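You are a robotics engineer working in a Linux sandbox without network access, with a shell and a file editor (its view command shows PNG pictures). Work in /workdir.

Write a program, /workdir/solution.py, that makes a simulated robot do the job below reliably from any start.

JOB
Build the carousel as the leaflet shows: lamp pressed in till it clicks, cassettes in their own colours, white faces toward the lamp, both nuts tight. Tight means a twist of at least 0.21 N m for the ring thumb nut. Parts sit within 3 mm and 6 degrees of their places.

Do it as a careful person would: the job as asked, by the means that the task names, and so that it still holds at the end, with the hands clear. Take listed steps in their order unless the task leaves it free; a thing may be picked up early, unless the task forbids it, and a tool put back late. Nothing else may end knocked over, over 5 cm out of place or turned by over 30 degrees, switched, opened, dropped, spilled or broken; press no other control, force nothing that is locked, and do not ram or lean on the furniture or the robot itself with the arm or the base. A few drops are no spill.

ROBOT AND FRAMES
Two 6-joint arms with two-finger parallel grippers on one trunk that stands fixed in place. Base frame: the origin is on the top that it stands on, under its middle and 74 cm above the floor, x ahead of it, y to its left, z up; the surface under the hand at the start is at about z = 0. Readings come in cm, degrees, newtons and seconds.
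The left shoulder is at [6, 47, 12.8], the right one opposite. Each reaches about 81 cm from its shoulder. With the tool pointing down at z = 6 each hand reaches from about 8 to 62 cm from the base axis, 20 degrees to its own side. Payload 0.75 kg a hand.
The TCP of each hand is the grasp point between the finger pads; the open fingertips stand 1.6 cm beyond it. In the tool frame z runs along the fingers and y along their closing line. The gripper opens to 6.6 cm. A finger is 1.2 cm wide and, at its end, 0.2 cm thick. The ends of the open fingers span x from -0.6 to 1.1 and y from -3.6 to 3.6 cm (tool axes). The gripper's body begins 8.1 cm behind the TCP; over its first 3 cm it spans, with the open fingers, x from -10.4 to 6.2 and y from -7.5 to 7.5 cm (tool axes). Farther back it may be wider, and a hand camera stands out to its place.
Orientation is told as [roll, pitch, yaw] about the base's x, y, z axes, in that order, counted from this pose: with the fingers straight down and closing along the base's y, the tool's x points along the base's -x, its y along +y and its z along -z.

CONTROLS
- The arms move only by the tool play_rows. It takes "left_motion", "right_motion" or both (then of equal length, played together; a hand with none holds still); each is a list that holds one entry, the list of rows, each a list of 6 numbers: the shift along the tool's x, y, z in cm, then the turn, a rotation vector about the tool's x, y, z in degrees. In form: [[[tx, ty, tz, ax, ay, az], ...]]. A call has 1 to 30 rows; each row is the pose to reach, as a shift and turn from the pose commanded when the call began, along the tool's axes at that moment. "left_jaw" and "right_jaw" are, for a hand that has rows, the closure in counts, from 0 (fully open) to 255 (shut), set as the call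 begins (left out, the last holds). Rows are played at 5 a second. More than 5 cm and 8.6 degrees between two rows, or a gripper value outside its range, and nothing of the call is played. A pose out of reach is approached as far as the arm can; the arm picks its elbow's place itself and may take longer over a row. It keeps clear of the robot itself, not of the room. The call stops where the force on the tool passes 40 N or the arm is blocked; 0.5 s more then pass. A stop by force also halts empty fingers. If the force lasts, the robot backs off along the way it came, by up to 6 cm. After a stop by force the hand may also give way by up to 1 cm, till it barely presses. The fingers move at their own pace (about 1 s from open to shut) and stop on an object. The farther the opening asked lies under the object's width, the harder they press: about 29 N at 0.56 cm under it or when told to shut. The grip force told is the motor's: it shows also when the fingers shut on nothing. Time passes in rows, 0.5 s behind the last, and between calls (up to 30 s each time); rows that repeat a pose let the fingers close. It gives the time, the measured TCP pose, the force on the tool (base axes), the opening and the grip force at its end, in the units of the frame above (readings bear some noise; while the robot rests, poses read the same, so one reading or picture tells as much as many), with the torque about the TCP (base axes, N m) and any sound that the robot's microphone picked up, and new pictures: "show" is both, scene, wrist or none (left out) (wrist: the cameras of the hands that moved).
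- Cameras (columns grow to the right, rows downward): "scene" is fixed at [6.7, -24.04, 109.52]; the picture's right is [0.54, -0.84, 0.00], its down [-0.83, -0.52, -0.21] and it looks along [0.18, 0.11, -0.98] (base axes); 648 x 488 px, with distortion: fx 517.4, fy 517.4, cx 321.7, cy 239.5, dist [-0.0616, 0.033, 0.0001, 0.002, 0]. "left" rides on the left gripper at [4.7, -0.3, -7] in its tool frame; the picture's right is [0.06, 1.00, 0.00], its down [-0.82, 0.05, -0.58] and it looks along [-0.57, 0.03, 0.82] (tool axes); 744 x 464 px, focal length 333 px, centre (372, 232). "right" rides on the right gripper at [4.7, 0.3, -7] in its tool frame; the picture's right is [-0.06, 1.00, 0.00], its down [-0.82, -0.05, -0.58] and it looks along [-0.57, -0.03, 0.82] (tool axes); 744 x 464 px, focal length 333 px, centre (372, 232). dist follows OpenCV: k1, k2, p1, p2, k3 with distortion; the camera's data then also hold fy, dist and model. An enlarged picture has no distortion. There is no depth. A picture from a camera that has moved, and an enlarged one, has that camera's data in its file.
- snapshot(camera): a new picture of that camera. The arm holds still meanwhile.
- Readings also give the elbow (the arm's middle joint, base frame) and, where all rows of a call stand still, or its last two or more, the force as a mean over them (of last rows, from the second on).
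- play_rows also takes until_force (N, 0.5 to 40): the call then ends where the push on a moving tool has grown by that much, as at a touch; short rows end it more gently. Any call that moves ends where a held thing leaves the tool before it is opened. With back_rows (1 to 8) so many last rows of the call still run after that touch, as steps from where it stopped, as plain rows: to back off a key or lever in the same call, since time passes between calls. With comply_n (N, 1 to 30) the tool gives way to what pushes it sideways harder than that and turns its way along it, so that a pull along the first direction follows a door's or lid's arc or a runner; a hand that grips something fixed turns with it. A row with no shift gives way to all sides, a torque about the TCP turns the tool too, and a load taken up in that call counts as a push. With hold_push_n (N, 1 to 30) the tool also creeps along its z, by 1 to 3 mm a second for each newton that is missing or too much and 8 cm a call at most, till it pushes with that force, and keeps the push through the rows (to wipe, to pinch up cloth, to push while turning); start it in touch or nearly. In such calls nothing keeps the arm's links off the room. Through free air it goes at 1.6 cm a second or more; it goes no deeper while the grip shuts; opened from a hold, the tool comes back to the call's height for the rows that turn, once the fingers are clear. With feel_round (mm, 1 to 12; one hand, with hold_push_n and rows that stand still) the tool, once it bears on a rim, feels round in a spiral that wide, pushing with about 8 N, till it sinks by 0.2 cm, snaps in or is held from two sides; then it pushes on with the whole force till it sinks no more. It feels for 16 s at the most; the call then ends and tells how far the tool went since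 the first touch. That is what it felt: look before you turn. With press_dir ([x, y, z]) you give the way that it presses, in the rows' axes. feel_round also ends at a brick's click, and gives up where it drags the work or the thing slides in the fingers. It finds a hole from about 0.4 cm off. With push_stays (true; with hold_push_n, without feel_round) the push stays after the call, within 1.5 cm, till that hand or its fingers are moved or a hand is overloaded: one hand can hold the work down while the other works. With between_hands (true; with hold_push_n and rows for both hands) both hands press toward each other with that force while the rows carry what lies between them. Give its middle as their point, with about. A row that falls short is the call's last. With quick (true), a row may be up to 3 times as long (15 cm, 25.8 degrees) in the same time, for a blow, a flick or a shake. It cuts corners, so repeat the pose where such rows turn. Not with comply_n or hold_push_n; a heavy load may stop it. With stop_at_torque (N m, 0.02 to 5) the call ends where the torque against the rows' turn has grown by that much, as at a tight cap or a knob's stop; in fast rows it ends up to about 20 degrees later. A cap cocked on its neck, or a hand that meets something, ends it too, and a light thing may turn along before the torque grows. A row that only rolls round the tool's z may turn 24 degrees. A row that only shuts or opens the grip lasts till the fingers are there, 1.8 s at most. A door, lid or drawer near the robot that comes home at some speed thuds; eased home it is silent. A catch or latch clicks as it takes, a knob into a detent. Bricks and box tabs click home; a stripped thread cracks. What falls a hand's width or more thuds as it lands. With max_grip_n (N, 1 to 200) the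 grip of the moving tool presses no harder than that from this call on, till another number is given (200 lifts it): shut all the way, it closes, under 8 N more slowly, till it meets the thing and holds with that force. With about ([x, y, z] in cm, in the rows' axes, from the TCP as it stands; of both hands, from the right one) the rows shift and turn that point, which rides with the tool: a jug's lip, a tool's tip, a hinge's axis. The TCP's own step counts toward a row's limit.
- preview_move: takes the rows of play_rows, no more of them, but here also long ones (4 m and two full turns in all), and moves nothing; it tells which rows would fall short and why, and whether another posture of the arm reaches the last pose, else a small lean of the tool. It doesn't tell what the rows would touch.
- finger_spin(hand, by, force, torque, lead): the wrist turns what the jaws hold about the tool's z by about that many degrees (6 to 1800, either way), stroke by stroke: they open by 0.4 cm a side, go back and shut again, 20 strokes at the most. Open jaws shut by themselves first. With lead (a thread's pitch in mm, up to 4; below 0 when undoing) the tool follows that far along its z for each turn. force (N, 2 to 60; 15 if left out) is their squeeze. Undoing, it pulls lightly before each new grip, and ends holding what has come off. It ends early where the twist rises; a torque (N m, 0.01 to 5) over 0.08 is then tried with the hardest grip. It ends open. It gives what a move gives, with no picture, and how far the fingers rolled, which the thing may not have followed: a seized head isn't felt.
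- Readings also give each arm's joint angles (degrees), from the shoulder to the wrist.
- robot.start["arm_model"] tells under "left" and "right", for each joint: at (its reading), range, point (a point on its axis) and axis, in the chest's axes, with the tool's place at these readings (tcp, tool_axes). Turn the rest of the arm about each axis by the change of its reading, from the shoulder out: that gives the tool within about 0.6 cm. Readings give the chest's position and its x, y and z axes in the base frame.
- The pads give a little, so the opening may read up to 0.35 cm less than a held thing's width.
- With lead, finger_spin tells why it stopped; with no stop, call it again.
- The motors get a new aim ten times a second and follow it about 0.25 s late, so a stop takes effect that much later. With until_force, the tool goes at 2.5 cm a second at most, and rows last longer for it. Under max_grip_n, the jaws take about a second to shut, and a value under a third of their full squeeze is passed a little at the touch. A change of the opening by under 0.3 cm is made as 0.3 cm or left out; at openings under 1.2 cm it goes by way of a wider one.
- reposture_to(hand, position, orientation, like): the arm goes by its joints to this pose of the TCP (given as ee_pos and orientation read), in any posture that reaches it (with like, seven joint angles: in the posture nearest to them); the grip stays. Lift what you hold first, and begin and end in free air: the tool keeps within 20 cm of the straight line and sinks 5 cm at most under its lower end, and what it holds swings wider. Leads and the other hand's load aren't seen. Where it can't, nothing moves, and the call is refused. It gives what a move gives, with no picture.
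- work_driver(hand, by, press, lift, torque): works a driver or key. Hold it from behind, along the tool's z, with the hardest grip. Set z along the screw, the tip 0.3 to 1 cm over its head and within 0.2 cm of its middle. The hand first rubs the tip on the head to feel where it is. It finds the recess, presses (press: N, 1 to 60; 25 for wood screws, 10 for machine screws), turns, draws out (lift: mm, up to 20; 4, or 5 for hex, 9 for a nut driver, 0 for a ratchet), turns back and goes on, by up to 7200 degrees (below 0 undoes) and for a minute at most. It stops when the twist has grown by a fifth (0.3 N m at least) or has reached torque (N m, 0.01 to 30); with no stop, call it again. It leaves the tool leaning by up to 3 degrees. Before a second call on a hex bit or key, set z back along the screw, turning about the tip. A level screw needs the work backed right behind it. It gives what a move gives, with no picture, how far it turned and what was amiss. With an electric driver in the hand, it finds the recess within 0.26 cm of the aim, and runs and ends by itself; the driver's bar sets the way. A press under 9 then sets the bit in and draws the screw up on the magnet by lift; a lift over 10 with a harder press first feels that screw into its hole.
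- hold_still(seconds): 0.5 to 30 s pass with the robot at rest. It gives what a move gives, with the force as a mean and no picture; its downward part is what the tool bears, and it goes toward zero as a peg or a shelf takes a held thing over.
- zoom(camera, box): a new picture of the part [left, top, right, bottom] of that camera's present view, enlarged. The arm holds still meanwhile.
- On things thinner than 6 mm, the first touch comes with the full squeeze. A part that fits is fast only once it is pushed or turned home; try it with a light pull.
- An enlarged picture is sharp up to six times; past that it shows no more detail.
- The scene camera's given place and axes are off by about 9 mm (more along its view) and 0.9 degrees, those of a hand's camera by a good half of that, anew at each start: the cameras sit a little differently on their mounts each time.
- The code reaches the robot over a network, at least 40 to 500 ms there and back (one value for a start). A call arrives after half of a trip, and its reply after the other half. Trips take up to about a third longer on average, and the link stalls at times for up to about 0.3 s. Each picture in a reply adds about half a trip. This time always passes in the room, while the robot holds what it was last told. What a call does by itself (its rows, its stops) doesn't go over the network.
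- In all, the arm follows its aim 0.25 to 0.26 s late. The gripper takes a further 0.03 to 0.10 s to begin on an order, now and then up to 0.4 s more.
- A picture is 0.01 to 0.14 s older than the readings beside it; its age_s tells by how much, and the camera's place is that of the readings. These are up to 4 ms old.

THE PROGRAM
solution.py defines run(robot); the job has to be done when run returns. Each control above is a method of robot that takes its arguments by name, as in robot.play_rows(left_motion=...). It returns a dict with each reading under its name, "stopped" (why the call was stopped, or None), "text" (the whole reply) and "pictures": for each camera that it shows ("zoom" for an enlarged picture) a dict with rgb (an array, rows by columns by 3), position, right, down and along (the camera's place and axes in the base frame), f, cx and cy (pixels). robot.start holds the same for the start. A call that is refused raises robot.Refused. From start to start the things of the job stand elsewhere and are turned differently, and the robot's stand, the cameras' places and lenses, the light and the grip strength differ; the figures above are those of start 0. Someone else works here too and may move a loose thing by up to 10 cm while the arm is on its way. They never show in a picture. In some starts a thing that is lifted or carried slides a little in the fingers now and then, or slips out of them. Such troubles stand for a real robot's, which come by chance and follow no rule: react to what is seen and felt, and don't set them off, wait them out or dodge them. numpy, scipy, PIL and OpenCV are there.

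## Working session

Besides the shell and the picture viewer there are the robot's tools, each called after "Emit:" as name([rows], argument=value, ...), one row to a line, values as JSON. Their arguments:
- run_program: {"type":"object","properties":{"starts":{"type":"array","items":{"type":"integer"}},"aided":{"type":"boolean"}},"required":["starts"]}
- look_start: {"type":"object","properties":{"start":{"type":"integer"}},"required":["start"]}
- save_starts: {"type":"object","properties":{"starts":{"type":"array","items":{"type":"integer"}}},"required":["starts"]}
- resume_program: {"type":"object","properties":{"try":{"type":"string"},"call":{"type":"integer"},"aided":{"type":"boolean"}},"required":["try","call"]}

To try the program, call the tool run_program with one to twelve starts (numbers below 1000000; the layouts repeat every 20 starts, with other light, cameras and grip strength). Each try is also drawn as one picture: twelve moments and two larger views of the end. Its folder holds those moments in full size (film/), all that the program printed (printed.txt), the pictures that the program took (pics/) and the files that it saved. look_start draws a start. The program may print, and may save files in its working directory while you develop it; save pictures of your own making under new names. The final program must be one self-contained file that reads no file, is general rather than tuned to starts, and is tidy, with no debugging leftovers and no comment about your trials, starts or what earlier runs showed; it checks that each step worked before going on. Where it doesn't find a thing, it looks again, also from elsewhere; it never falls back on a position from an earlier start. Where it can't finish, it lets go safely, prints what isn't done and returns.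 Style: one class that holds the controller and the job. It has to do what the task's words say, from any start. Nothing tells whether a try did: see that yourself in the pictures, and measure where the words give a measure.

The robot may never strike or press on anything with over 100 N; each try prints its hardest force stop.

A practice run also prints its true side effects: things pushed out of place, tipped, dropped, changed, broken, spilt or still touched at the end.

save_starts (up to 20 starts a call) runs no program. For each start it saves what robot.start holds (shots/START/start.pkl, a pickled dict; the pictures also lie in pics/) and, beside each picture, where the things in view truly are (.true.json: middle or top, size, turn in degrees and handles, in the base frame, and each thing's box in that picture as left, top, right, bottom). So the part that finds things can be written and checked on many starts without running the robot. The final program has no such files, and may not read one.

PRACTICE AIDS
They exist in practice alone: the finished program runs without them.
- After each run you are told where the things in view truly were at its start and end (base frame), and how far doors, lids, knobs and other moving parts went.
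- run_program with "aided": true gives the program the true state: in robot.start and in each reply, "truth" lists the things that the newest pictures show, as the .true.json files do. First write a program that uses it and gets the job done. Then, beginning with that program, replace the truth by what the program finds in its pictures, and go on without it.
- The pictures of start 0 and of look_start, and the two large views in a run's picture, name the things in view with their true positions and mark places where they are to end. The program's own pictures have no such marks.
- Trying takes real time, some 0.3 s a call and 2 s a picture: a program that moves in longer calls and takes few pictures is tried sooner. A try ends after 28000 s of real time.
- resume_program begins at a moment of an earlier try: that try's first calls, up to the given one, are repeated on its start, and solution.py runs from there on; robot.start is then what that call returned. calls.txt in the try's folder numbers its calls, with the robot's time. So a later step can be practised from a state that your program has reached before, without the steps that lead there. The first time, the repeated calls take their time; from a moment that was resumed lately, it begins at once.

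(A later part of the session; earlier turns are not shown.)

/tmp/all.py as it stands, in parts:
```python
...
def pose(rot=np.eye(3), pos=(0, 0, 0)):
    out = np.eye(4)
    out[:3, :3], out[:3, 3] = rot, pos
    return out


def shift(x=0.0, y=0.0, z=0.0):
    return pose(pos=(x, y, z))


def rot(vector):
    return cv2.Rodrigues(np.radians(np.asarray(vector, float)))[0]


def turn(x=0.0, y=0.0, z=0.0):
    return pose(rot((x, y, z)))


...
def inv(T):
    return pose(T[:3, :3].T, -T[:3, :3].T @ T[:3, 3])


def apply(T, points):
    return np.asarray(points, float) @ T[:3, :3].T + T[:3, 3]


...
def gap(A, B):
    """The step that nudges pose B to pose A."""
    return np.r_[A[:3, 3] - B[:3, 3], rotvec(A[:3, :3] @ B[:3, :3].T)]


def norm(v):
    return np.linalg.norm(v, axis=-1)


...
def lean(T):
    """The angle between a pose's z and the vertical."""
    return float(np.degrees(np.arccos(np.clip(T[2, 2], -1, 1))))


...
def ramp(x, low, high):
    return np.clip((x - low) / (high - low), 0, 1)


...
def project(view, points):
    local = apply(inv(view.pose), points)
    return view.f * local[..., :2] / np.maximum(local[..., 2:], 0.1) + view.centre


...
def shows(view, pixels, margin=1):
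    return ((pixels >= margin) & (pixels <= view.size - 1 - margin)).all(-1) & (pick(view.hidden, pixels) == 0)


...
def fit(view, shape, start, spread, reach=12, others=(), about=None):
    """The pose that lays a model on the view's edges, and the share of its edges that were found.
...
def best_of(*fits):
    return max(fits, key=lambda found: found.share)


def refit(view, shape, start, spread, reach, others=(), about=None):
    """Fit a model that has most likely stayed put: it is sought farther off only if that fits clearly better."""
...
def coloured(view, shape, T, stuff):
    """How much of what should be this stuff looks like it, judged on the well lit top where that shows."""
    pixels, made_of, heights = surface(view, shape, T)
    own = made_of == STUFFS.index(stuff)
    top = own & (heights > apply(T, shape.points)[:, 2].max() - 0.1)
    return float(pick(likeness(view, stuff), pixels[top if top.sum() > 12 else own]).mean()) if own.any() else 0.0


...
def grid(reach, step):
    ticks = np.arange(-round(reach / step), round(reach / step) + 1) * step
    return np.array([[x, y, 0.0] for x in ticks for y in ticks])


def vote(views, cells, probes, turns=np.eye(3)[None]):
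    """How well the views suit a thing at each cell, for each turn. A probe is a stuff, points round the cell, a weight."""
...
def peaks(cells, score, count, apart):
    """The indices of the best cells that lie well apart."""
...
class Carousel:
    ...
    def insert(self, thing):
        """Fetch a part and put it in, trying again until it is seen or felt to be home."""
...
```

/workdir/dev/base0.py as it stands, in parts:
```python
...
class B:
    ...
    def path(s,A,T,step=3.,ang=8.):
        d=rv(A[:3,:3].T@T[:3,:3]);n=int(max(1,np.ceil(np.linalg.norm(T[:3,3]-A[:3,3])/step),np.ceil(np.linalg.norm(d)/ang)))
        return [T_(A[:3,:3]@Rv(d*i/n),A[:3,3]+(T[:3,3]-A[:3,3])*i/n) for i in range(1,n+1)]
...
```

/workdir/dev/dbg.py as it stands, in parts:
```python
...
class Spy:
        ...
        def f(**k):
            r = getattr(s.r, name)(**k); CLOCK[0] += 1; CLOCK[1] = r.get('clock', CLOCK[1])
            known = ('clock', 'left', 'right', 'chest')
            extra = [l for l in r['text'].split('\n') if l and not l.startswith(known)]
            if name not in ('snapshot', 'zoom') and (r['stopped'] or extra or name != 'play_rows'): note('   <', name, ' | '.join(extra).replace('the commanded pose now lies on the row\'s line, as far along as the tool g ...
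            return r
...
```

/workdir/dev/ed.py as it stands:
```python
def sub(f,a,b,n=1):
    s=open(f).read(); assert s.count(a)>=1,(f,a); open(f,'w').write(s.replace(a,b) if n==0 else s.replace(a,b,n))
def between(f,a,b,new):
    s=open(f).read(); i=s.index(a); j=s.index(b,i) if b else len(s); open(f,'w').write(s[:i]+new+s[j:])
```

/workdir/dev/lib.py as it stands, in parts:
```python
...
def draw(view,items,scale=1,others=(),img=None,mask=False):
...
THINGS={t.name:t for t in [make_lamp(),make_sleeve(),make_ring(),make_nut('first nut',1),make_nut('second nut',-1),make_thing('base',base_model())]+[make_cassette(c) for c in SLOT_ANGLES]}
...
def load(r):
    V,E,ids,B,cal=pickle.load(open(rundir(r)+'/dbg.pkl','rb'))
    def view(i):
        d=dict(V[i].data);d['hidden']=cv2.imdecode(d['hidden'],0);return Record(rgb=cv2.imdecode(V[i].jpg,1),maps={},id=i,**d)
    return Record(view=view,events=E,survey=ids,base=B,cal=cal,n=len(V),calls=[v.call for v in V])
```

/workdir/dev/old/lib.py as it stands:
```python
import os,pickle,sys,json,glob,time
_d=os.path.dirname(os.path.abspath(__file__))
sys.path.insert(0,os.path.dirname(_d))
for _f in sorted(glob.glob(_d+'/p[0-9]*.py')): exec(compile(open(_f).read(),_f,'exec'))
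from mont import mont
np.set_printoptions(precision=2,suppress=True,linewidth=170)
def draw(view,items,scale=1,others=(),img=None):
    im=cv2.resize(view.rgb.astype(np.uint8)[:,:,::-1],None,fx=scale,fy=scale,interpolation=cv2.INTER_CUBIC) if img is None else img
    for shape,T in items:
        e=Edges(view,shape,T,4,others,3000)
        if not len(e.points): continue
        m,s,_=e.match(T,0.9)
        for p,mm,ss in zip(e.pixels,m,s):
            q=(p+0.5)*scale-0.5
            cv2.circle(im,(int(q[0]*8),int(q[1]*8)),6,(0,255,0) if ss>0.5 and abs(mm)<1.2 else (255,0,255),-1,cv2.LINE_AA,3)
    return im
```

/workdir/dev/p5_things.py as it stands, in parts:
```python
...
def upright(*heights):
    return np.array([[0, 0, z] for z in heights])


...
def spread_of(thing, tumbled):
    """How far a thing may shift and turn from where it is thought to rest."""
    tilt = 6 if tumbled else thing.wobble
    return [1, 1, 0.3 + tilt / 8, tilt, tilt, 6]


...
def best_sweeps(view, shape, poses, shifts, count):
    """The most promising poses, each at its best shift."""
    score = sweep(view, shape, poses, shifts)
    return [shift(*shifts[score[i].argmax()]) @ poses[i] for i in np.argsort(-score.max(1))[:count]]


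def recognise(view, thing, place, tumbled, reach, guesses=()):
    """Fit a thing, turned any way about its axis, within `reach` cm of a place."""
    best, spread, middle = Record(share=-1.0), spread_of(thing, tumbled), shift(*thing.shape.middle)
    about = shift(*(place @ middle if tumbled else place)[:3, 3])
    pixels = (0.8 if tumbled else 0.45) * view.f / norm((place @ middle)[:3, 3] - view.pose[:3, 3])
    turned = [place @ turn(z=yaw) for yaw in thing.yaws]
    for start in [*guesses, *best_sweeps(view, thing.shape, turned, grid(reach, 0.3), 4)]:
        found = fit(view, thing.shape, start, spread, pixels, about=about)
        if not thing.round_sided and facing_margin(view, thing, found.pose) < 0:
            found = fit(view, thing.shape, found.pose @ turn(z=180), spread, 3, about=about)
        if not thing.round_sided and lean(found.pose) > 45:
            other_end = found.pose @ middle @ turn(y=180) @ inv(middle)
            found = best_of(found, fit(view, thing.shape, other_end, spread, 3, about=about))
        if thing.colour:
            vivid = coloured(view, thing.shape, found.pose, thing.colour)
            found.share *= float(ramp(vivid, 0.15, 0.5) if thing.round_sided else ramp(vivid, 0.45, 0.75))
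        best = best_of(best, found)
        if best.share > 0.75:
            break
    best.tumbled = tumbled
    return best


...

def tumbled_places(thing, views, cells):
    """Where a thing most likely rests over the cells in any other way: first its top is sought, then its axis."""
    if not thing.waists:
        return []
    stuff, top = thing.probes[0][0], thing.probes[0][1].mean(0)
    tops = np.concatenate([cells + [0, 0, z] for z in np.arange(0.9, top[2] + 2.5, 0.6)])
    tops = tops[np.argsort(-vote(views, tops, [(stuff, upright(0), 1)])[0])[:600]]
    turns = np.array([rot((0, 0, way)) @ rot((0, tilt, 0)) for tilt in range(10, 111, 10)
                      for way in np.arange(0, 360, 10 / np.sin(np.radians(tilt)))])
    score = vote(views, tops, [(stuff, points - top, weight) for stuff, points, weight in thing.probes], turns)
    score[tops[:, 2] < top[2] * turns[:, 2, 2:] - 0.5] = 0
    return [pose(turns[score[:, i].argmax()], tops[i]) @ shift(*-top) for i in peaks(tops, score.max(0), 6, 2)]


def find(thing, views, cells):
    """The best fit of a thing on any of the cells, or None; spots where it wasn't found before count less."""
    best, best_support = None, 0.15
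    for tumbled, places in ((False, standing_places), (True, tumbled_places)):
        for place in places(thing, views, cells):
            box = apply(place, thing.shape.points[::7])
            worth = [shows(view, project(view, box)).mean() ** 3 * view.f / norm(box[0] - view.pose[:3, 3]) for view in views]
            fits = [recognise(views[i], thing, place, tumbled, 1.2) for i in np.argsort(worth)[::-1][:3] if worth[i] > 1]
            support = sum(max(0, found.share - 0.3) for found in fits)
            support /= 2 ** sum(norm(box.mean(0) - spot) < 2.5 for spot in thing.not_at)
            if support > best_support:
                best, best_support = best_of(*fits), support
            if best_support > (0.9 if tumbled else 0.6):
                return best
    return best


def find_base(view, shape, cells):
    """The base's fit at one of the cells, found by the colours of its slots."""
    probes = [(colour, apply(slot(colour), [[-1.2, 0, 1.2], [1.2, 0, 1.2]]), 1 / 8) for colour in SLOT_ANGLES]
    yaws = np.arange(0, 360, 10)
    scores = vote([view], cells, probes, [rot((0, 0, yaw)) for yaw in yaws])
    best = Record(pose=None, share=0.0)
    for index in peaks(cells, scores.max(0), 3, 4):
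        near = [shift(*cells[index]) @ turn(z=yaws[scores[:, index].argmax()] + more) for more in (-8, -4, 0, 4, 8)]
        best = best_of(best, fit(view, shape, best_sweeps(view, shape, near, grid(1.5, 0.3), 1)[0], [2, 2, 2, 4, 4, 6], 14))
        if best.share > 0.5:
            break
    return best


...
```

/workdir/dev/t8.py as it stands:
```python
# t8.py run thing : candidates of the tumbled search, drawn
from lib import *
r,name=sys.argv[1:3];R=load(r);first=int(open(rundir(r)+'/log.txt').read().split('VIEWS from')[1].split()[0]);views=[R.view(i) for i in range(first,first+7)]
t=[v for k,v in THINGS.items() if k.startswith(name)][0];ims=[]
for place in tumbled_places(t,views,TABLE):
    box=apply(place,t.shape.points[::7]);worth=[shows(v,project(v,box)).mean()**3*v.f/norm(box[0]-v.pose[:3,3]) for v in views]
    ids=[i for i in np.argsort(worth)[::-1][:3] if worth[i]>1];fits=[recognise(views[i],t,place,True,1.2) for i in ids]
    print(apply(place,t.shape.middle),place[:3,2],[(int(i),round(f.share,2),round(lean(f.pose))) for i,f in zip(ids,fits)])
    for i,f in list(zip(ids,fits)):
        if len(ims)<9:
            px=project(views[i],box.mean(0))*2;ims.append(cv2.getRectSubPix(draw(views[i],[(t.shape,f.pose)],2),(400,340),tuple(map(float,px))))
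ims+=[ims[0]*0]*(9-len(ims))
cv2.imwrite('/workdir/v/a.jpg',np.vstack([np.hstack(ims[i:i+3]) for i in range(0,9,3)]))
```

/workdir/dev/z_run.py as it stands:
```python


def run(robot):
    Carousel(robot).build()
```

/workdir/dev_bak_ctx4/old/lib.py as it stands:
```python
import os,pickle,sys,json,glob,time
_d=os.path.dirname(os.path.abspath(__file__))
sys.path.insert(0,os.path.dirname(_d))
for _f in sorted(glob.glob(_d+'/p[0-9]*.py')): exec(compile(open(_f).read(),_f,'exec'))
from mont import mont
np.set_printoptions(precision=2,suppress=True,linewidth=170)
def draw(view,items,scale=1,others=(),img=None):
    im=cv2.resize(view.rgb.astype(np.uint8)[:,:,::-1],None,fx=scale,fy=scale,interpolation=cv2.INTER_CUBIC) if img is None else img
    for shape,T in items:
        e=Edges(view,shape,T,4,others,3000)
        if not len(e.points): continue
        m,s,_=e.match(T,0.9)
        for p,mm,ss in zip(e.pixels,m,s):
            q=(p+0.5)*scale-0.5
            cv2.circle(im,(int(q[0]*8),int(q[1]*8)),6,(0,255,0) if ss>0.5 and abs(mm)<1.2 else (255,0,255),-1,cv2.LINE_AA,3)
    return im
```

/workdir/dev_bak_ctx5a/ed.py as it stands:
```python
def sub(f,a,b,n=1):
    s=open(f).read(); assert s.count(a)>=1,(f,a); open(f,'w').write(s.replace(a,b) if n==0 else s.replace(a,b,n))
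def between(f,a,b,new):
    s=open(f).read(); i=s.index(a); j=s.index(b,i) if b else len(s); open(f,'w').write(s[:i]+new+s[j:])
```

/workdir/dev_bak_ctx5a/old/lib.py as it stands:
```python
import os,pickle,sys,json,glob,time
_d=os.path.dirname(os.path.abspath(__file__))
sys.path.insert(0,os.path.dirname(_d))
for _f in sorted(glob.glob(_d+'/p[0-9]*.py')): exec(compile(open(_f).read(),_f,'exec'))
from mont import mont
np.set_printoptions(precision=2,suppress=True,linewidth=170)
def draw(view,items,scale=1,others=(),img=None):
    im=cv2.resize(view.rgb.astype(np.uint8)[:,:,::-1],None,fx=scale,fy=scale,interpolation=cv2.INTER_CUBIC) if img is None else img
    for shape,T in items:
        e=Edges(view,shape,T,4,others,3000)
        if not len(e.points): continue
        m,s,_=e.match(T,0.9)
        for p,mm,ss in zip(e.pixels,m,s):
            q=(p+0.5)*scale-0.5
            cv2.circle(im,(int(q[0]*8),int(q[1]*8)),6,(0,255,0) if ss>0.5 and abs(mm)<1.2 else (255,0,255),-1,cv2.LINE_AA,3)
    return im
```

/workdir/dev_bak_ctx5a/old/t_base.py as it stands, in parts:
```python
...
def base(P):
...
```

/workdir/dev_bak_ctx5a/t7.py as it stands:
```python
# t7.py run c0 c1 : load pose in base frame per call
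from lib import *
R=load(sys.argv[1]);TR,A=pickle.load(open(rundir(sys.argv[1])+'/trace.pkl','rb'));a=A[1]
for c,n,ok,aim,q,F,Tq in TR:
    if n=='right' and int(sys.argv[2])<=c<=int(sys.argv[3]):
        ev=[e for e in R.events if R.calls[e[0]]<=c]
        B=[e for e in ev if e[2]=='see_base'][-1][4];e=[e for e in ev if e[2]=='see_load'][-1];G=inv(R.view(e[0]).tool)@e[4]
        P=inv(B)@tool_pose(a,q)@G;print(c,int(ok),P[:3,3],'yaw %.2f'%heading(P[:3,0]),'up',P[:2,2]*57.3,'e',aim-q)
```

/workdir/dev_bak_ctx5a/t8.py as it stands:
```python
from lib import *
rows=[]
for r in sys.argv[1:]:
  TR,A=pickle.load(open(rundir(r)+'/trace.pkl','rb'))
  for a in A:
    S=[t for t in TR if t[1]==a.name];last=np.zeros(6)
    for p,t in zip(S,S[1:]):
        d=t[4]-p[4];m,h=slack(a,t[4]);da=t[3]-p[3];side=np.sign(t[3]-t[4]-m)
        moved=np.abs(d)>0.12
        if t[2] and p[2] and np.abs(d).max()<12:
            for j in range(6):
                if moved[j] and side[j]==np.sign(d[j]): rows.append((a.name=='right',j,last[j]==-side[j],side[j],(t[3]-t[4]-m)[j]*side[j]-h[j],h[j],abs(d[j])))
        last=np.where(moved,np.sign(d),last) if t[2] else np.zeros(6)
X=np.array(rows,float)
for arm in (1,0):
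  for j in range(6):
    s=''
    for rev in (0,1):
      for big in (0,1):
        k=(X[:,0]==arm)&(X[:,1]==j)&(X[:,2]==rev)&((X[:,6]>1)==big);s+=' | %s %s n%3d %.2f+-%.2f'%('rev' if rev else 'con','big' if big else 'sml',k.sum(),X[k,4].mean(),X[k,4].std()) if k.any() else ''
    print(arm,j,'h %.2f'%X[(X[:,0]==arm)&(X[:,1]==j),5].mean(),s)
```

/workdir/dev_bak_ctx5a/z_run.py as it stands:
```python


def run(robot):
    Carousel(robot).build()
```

View /workdir/v/a.jpg

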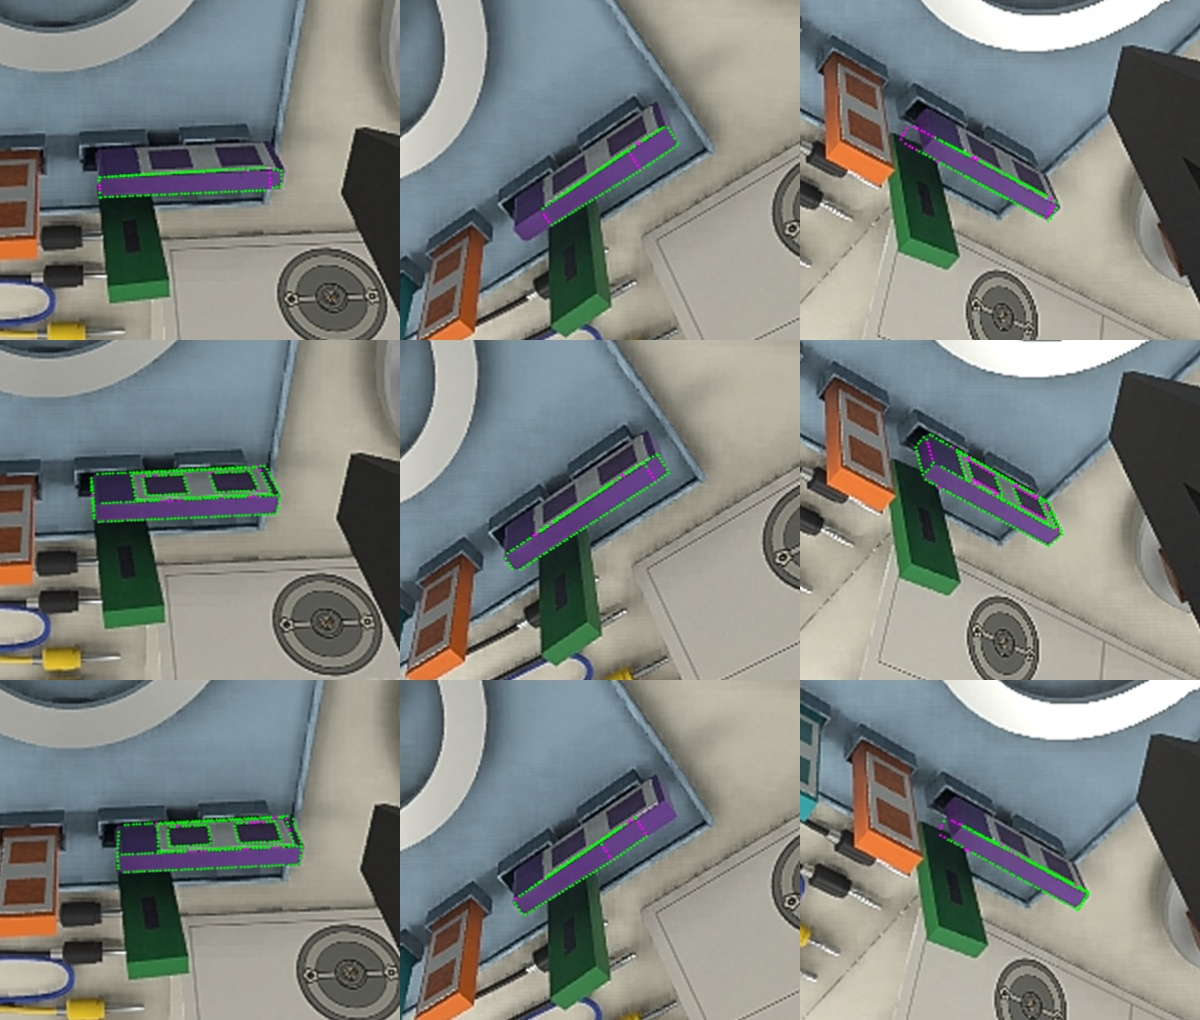

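```bash
cd /workdir/dev; cat > /tmp/e.py <<'EOF'
import sys;sys.path.insert(0,'/workdir/dev')
from ed import *
between('p5_things.py','def tumbled_places(','def find_base','''def tumbled_places(thing, views, cells):
    """Where a thing most likely rests over the cells in any other way: first its top is sought, then its axis."""
    if not thing.waists:
        return []
    top = thing.probes[0][1].mean(0)
    probes = [(stuff, points - top, weight) for stuff, points, weight in thing.probes]
    tops = np.concatenate([cells + [0, 0, z] for z in np.arange(0.9, top[2] + 2.5, 0.6)])
    for spot, count in (([(probes[0][0], upright(0), 1)], 20000), ([(probes[0][0], upright(0), 1), probes[2]], 700)):
        tops = tops[np.argsort(-vote(views, tops, spot)[0])[:count]]
    turns = np.array([rot((0, 0, way)) @ rot((0, tilt, 0)) for tilt in range(10, 111, 10)
                      for way in np.arange(0, 360, 10 / np.sin(np.radians(tilt)))])
    score = vote(views, tops, probes, turns) - 0.1 * np.sin(2 * np.arccos(turns[:, 2, 2:])) ** 2
    score[tops[:, 2] < top[2] * turns[:, 2, 2:] - 0.5] = 0
    return [pose(turns[score[:, i].argmax()], tops[i]) @ shift(*-top) for i in peaks(tops, score.max(0), 8, 1.5)]


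def support(thing, views, T):
    """How well the views agree on a thing's pose; spots where it wasn't found before count less."""
    shares = [refit(view, thing.shape, T, [0.5] * 3 + [0.05] * 3, 14).share * tinged(view, thing, T) for view in views]
    misses = sum(norm(apply(T, thing.shape.middle) - spot) < 2.5 for spot in thing.not_at)
    return sum(max(0, share - 0.3) for share in shares) / 2 ** misses


def find(thing, views, cells):
    """The best fit of a thing on any of the cells, or None."""
    best, best_support = None, 0.15
    for tumbled, places in ((False, standing_places), (True, tumbled_places)):
        for place in places(thing, views, cells):
            box = apply(place, thing.shape.points[::7])
            worth = [shows(view, project(view, box)).mean() ** 3 * view.f / norm(box[0] - view.pose[:3, 3]) for view in views]
            clearest = [views[i] for i in np.argsort(worth)[::-1][:3] if worth[i] > 1]
            for found in (recognise(view, thing, place, tumbled, 1.2) for view in clearest):
                agreement = support(thing, clearest, found.pose) - 0.1 * tumbled if found.share > 0.3 else 0
                if agreement > best_support:
                    best, best_support = found, agreement
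            if best_support > (1.2 if tumbled else 0.6):
                return best
    return best


''')
sub('p5_things.py','''        if thing.colour:
            vivid = coloured(view, thing.shape, found.pose, thing.colour)
            found.share *= float(ramp(vivid, 0.15, 0.5) if thing.round_sided else ramp(vivid, 0.45, 0.75))
''','''        found.share *= tinged(view, thing, found.pose)
''')
sub('p5_things.py','''def recognise(''','''def tinged(view, thing, T):
    """From 0 to 1, how well a thing at T shows the colour that tells it from others."""
    if thing.colour is None:
        return 1.0
    return float(ramp(coloured(view, thing.shape, T, thing.colour), *(0.15, 0.5) if thing.round_sided else (0.45, 0.75)))


def recognise(''')
sub('t8.py',"[(int(i),round(f.share,2),round(lean(f.pose)))","[(int(i),round(f.share,2),round(lean(f.pose)),round(support(t,[views[j] for j in ids],f.pose),2))")
EOF
python3 /tmp/e.py; (python3 t8.py 30_21 lamp; python3 t8.py 30_25 first)>/tmp/o1 & python3 t8.py 30_24 purple; python3 t8.py 30_21 blue; wait; cat /tmp/o1
```

```text
[ 44.39 -41.43   5.7 ] [0.17 0.98 0.  ] [(2, 0.78, 91, 1.36), (1, 0.81, 84, 0.82), (3, 0.74, 92, 0.79)]
[ 45.2 -40.9   3.9] [0. 1. 0.] [(2, 0.81, 88, 0.87), (1, 0.82, 92, 1.09), (3, 0.73, 90, 1.36)]
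[ 45.08 -41.2    4.28] [-0.1  -0.98  0.17] [(1, 0.83, 101, 0.87), (2, 0.81, 96, 0.89), (3, 0.75, 97, 1.17)]
[ 45.68 -41.8    2.92] [-0.1  -0.98 -0.17] [(1, 0.82, 88, 1.22), (2, 0.77, 97, 0.24), (3, 0.7, 96, 0.91)]
[ 45.92 -42.63   3.68] [-0.02  0.98  0.17] [(2, 0.81, 83, 0.84), (3, 0.71, 90, 1.36), (1, 0.81, 88, 1.24)]
[ 44.45 -42.39   5.89] [-0.09  0.93  0.34] [(2, 0.78, 89, 1.34), (3, 0.72, 91, 1.32), (1, 0.77, 76, 1.18)]
[ 45.8 -42.1   2.7] [0. 1. 0.] [(2, 0.76, 90, 1.33), (1, 0.8, 89, 1.22), (3, 0.76, 87, 0.75)]
[ 45.79 -41.1    3.9 ] [-0. -1.  0.] [(1, 0.81, 88, 1.27), (2, 0.79, 96, 0.46), (3, 0.75, 98, 1.29)]
[37.01 24.81  3.3 ] [-0.94 -0.34  0.  ] [(4, 0.76, 87, 0.42), (6, 0.79, 93, 0.49), (0, 0.82, 91, 0.78)]
[38.17 23.58  0.9 ] [0.98 0.17 0.  ] [(4, 0.86, 89, 1.22), (6, 0.8, 93, 0.57), (0, 0.81, 91, 0.78)]
[37.19 24.41  2.32] [-0.98  0.13 -0.17] [(4, 0.76, 86, 0.42), (6, 0.79, 90, 1.41), (0, 0.83, 91, 0.77)]
[37.64 25.38  1.72] [ 0.97  0.17 -0.17] [(4, 0.86, 90, 1.38), (6, 0.79, 91, 1.39), (0, 0.82, 91, 0.79)]
[ 41.55 -26.07   2.75] [-0.37  0.78  0.5 ] [(1, 0.17, 122, 0.01), (0, 0.55, 126, 0.28), (5, 0.73, 122, 0.43)]
[37.27 24.95  1.5 ] [-0.87 -0.5   0.  ] [(4, 0.61, 98, 0.44), (6, 0.23, 103, 0.0), (0, 0.67, 88, 0.37)]
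[36.3  24.99  3.3 ] [1. 0. 0.] [(4, 0.72, 99, 0.78), (6, 0.8, 94, 0.61), (0, 0.8, 92, 0.75)]
[35.24 24.18  5.32] [ 0.97  0.17 -0.17] [(4, 0.62, 81, 0.35), (6, 0.74, 92, 1.12), (0, 0.81, 94, 0.74)]
[41.95  6.43  3.9 ] [ 0.17 -0.98  0.  ] [(4, 0.13, 95, 0.0), (0, 0.01, 87, 0.0), (5, 0.34, 95, 0.04)]
[ 48.85 -10.65   1.85] [0.97 0.17 0.17] [(6, 0.05, 81, 0.0), (0, 0.25, 76, 0.0), (4, 0.0, 78, 0.0)]
[41.4   4.79  3.55] [ 0.41 -0.9  -0.17] [(6, 0.0, 100, 0.0), (4, 0.0, 101, 0.1), (0, 0.0, 99, 0.0)]
[38.48 17.   12.3 ] [-0.34 -0.94  0.  ] [(0, 0.0, 86, 0.0), (4, 0.44, 94, 0.11), (5, 0.03, 87, 0.0)]
[41.55 -5.04  1.5 ] [0.5  0.87 0.  ] [(6, 0.0, 87, 0.0), (0, 0.0, 92, 0.0), (5, 0.0, 92, 0.0)]
[26.25  9.97  1.5 ] [-0.17  0.98  0.  ] [(6, 0.0, 88, 0.0), (0, 0.0, 89, 0.0), (5, 0.0, 90, 0.0)]
[26.48 -7.2   2.1 ] [-0.34  0.94  0.  ] [(5, 0.1, 93, 0.0), (0, 0.05, 92, 0.0), (6, 0.42, 88, 0.1)]
[45.57  8.27 11.35] [-0.2   0.96 -0.17] [(4, 0.43, 96, 0.14), (0, 0.0, 105, 0.0), (5, 0.04, 108, 0.12)]
[24.49  6.8   2.6 ] [-0.34  0.94  0.  ] [(6, 0.07, 84, 0.0), (5, 0.14, 75, 0.0), (0, 0.22, 87, 0.0)]
[34.2  12.71  1.4 ] [0.94 0.34 0.  ] [(5, 0.2, 85, 0.0), (6, 0.0, 89, 0.0), (0, 0.0, 92, 0.0)]
[33.75 13.    3.04] [0.17 0.   0.98] [(5, 0.59, 16, 0.27), (6, 0.28, 18, 0.2), (0, 0.22, 10, 0.25)]
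[ 17.95 -24.2    2.6 ] [1. 0. 0.] [(5, 0.0, 93, 0.0), (0, 0.0, 87, 0.0)]
[53.53 -8.14  0.99] [0.85 0.17 0.5 ] [(6, 0.0, 59, 0.0), (4, 0.0, 62, 0.0), (1, 0.0, 54, 0.0)]
[23.46  5.97  0.8 ] [0.87 0.5  0.  ] [(6, 0.28, 84, 0.0), (5, 0.09, 82, 0.0), (4, 0.21, 76, 0.0)]
[ 21.6  -25.1    2.75] [ 0.92  0.34 -0.17] [(3, 0.38, 91, 0.1), (5, 0.21, 97, 0.07), (0, 0.41, 97, 0.15)]
[38.72 -5.73  0.95] [-0.82 -0.54 -0.17] [(5, 0.36, 103, 0.02), (6, 0.39, 100, 0.07), (0, 0.0, 104, 0.0)]
```

```bash
cd /workdir/dev; cat > /tmp/e.py <<'EOF'
import sys;sys.path.insert(0,'/workdir/dev')
from ed import *
f='p5_things.py'
sub(f,'''        if not thing.round_sided and lean(found.pose) > 45:
            other_end = found.pose @ middle @ turn(y=180) @ inv(middle)
            found = best_of(found, fit(view, thing.shape, other_end, spread, 3, about=about))
        found.share *= tinged(view, thing, found.pose)
        best = best_of(best, found)
''','''        found.share *= tinged(view, thing, found.pose)
        best = found if found.share > best.share + 0.03 else best
''')
sub(f,'''    turned = [place @ turn(z=yaw) for yaw in thing.yaws]
    for start in [*guesses, *best_sweeps(view, thing.shape, turned, grid(reach, 0.3), 4)]:
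''','''    ends = [place] + [place @ middle @ turn(y=180) @ inv(middle)] * (lean(place) > 60)
    starts = [best_sweeps(view, thing.shape, [end @ turn(z=yaw) for yaw in thing.yaws], grid(reach, 0.3), 4) for end in ends]
    for start in [*guesses, *(start for pair in zip(*starts) for start in pair)]:
''')
sub(f,'        if best.share > 0.75:\n            break\n    best.tumbled','        if best.share > 0.75 and not tumbled:\n            break\n    best.tumbled')
sub(f,'''            if best_support > (1.2 if tumbled else 0.6):''','''            if best_support > (1.25 if tumbled else 0.6):''')
sub(f,'score.max(0), 8, 1.5)','score.max(0), 6, 1.5)')
EOF
python3 /tmp/e.py; (python3 t7.py drop 30_21 30_24 30_25 &  python3 t7.py survey 28_13 28_14 28_16 29_17 29_18 29_19 29_8; wait)
```

```text
30_21
   27s
   lamp [  7.05 -14.79  -0.99] lean 111/92 yaw -169/177 T 5.0s
   purple cassette [ 0.7   0.84 -0.33] lean 3/10 yaw -87/-90  1.1s
   blue cassette [-0.43 -0.12  0.16] lean 90/90 yaw 99/98 T 5.3s
   second nut [-0.3   0.34  1.29] lean 2/0 yaw -0/0 T 6.8s
30_24
   16s
   purple cassette [-0.48 -0.12  0.46] lean 91/90 yaw 105/-85 T 7.3s
30_25
   14s
   second nut [ 20.47 -20.07  -0.48] lean 0/22 yaw -0/58  4.6s
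28_13 17s
28_14 25s
28_16 13s
29_17 13s
29_18
   14s
   top ring [0.05 0.11 0.06] lean 4/4 yaw 88/75  1.9s
29_19
   20s
   orange cassette [-0.2  -0.01  0.37] lean 99/98 yaw 36/36 T 8.0s
29_8 30s
```

```bash
cd /workdir/dev; cat > /tmp/t.py <<'EOF'
import sys;sys.path.insert(0,'/workdir/dev')
from lib import *
r='30_21';R=load(r);views=[R.view(i) for i in range(34,53)];t=THINGS['lamp']
off=(R.base[:3,3]-[34,-20.7,0])
T=shift(*off)@shift(42.8,5,2.4)@turn(z=177)@turn(x=92)@shift(z=-5.1);print(T[:3,2],off)
ims=[]
for i,v in enumerate(views):
    px=project(v,apply(T,t.shape.middle))
    if shows(v,px[None])[0]:
        f=fit(v,t.shape,T,spread_of(t,True),10);print(i,round(f.share,2),round(coloured(v,t.shape,f.pose,'brass'),2),gap(f.pose,T))
        ims.append(cv2.getRectSubPix(draw(v,[(t.shape,f.pose)],2),(400,340),tuple(map(float,px*2))))
ims+=[ims[0]*0]*9
cv2.imwrite('/workdir/v/a.jpg',np.vstack([np.hstack(ims[i:i+3]) for i in range(0,9,3)]))
EOF
rm -f ../v/a.jpg; python3 /tmp/t.py
```

```text
[ 0.05  1.   -0.03] [-0.03  0.05  0.  ]
0 0.48 0.47 [ 0.83 -0.39 -0.12 -4.09  0.45 -5.43]
4 0.59 0.34 [ 0.91 -0.41 -0.04 -0.52  0.44  9.66]
5 0.43 0.34 [ 0.32 -0.18 -0.34 -4.94  0.27 -1.67]
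6 0.63 0.57 [ 0.95 -0.12 -0.59 -5.7   0.39  2.28]
7 0.7 0.82 [ 0.33  0.05 -0.07  1.1   0.14  6.79]
9 0.66 0.61 [ 0.04  0.06  0.04 -3.04  0.43  7.42]
10 0.57 0.48 [ 0.65 -0.24 -0.1   0.7   0.24  8.94]
17 0.67 0.64 [ 0.53  0.03  0.23 -3.32  0.08  8.42]
18 0.7 0.69 [ 0.93 -0.14 -0.42 -7.16  0.5   3.58]
```

View /workdir/v/a.jpg

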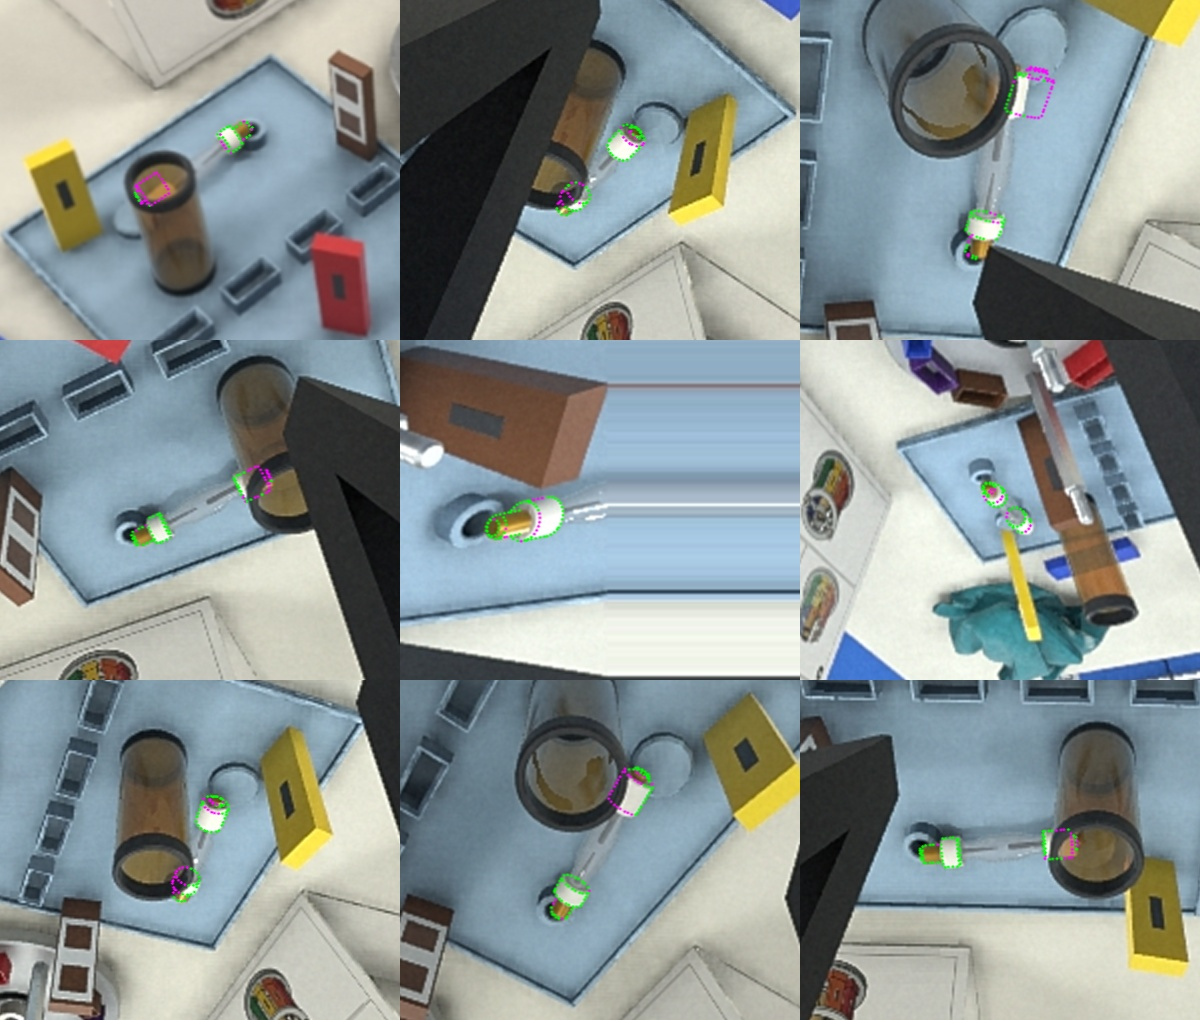

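```bash
cd /workdir && wc -l dev/p*.py dev/z_run.py && cat mk.sh rs.sh
```

```text
   90 dev/p1_math.py
  193 dev/p2_shape.py
  268 dev/p3_vision.py
  118 dev/p4_arm.py
  279 dev/p5_things.py
  198 dev/p6_ctrl.py
  502 dev/p7_job.py
    4 dev/z_run.py
 1652 total
#!/bin/bash
# mk.sh [script]: debug build; mk.sh final: the real thing
cd /workdir
if [ "$1" = final ]; then cat dev/p[1-9]*.py dev/z_run.py > solution.py
else (echo "import time"; cat dev/p[1-9]*.py dev/dbg.py dev/${1:-s_all}.py) > solution.py; fi
python3 -c "import solution"; rm -rf __pycache__
#!/bin/bash
# rs.sh run[_start] call [script]: build for resuming
s='*'; [[ $1 == *_* ]] && s=${1#*_}
cd /workdir; ./mk.sh $3; echo "RESUME = '$(ls -d /workdir/runs/$(printf %03d ${1%%_*})_start$s | head -1)/ck_$2.pkl'" >> solution.py
```

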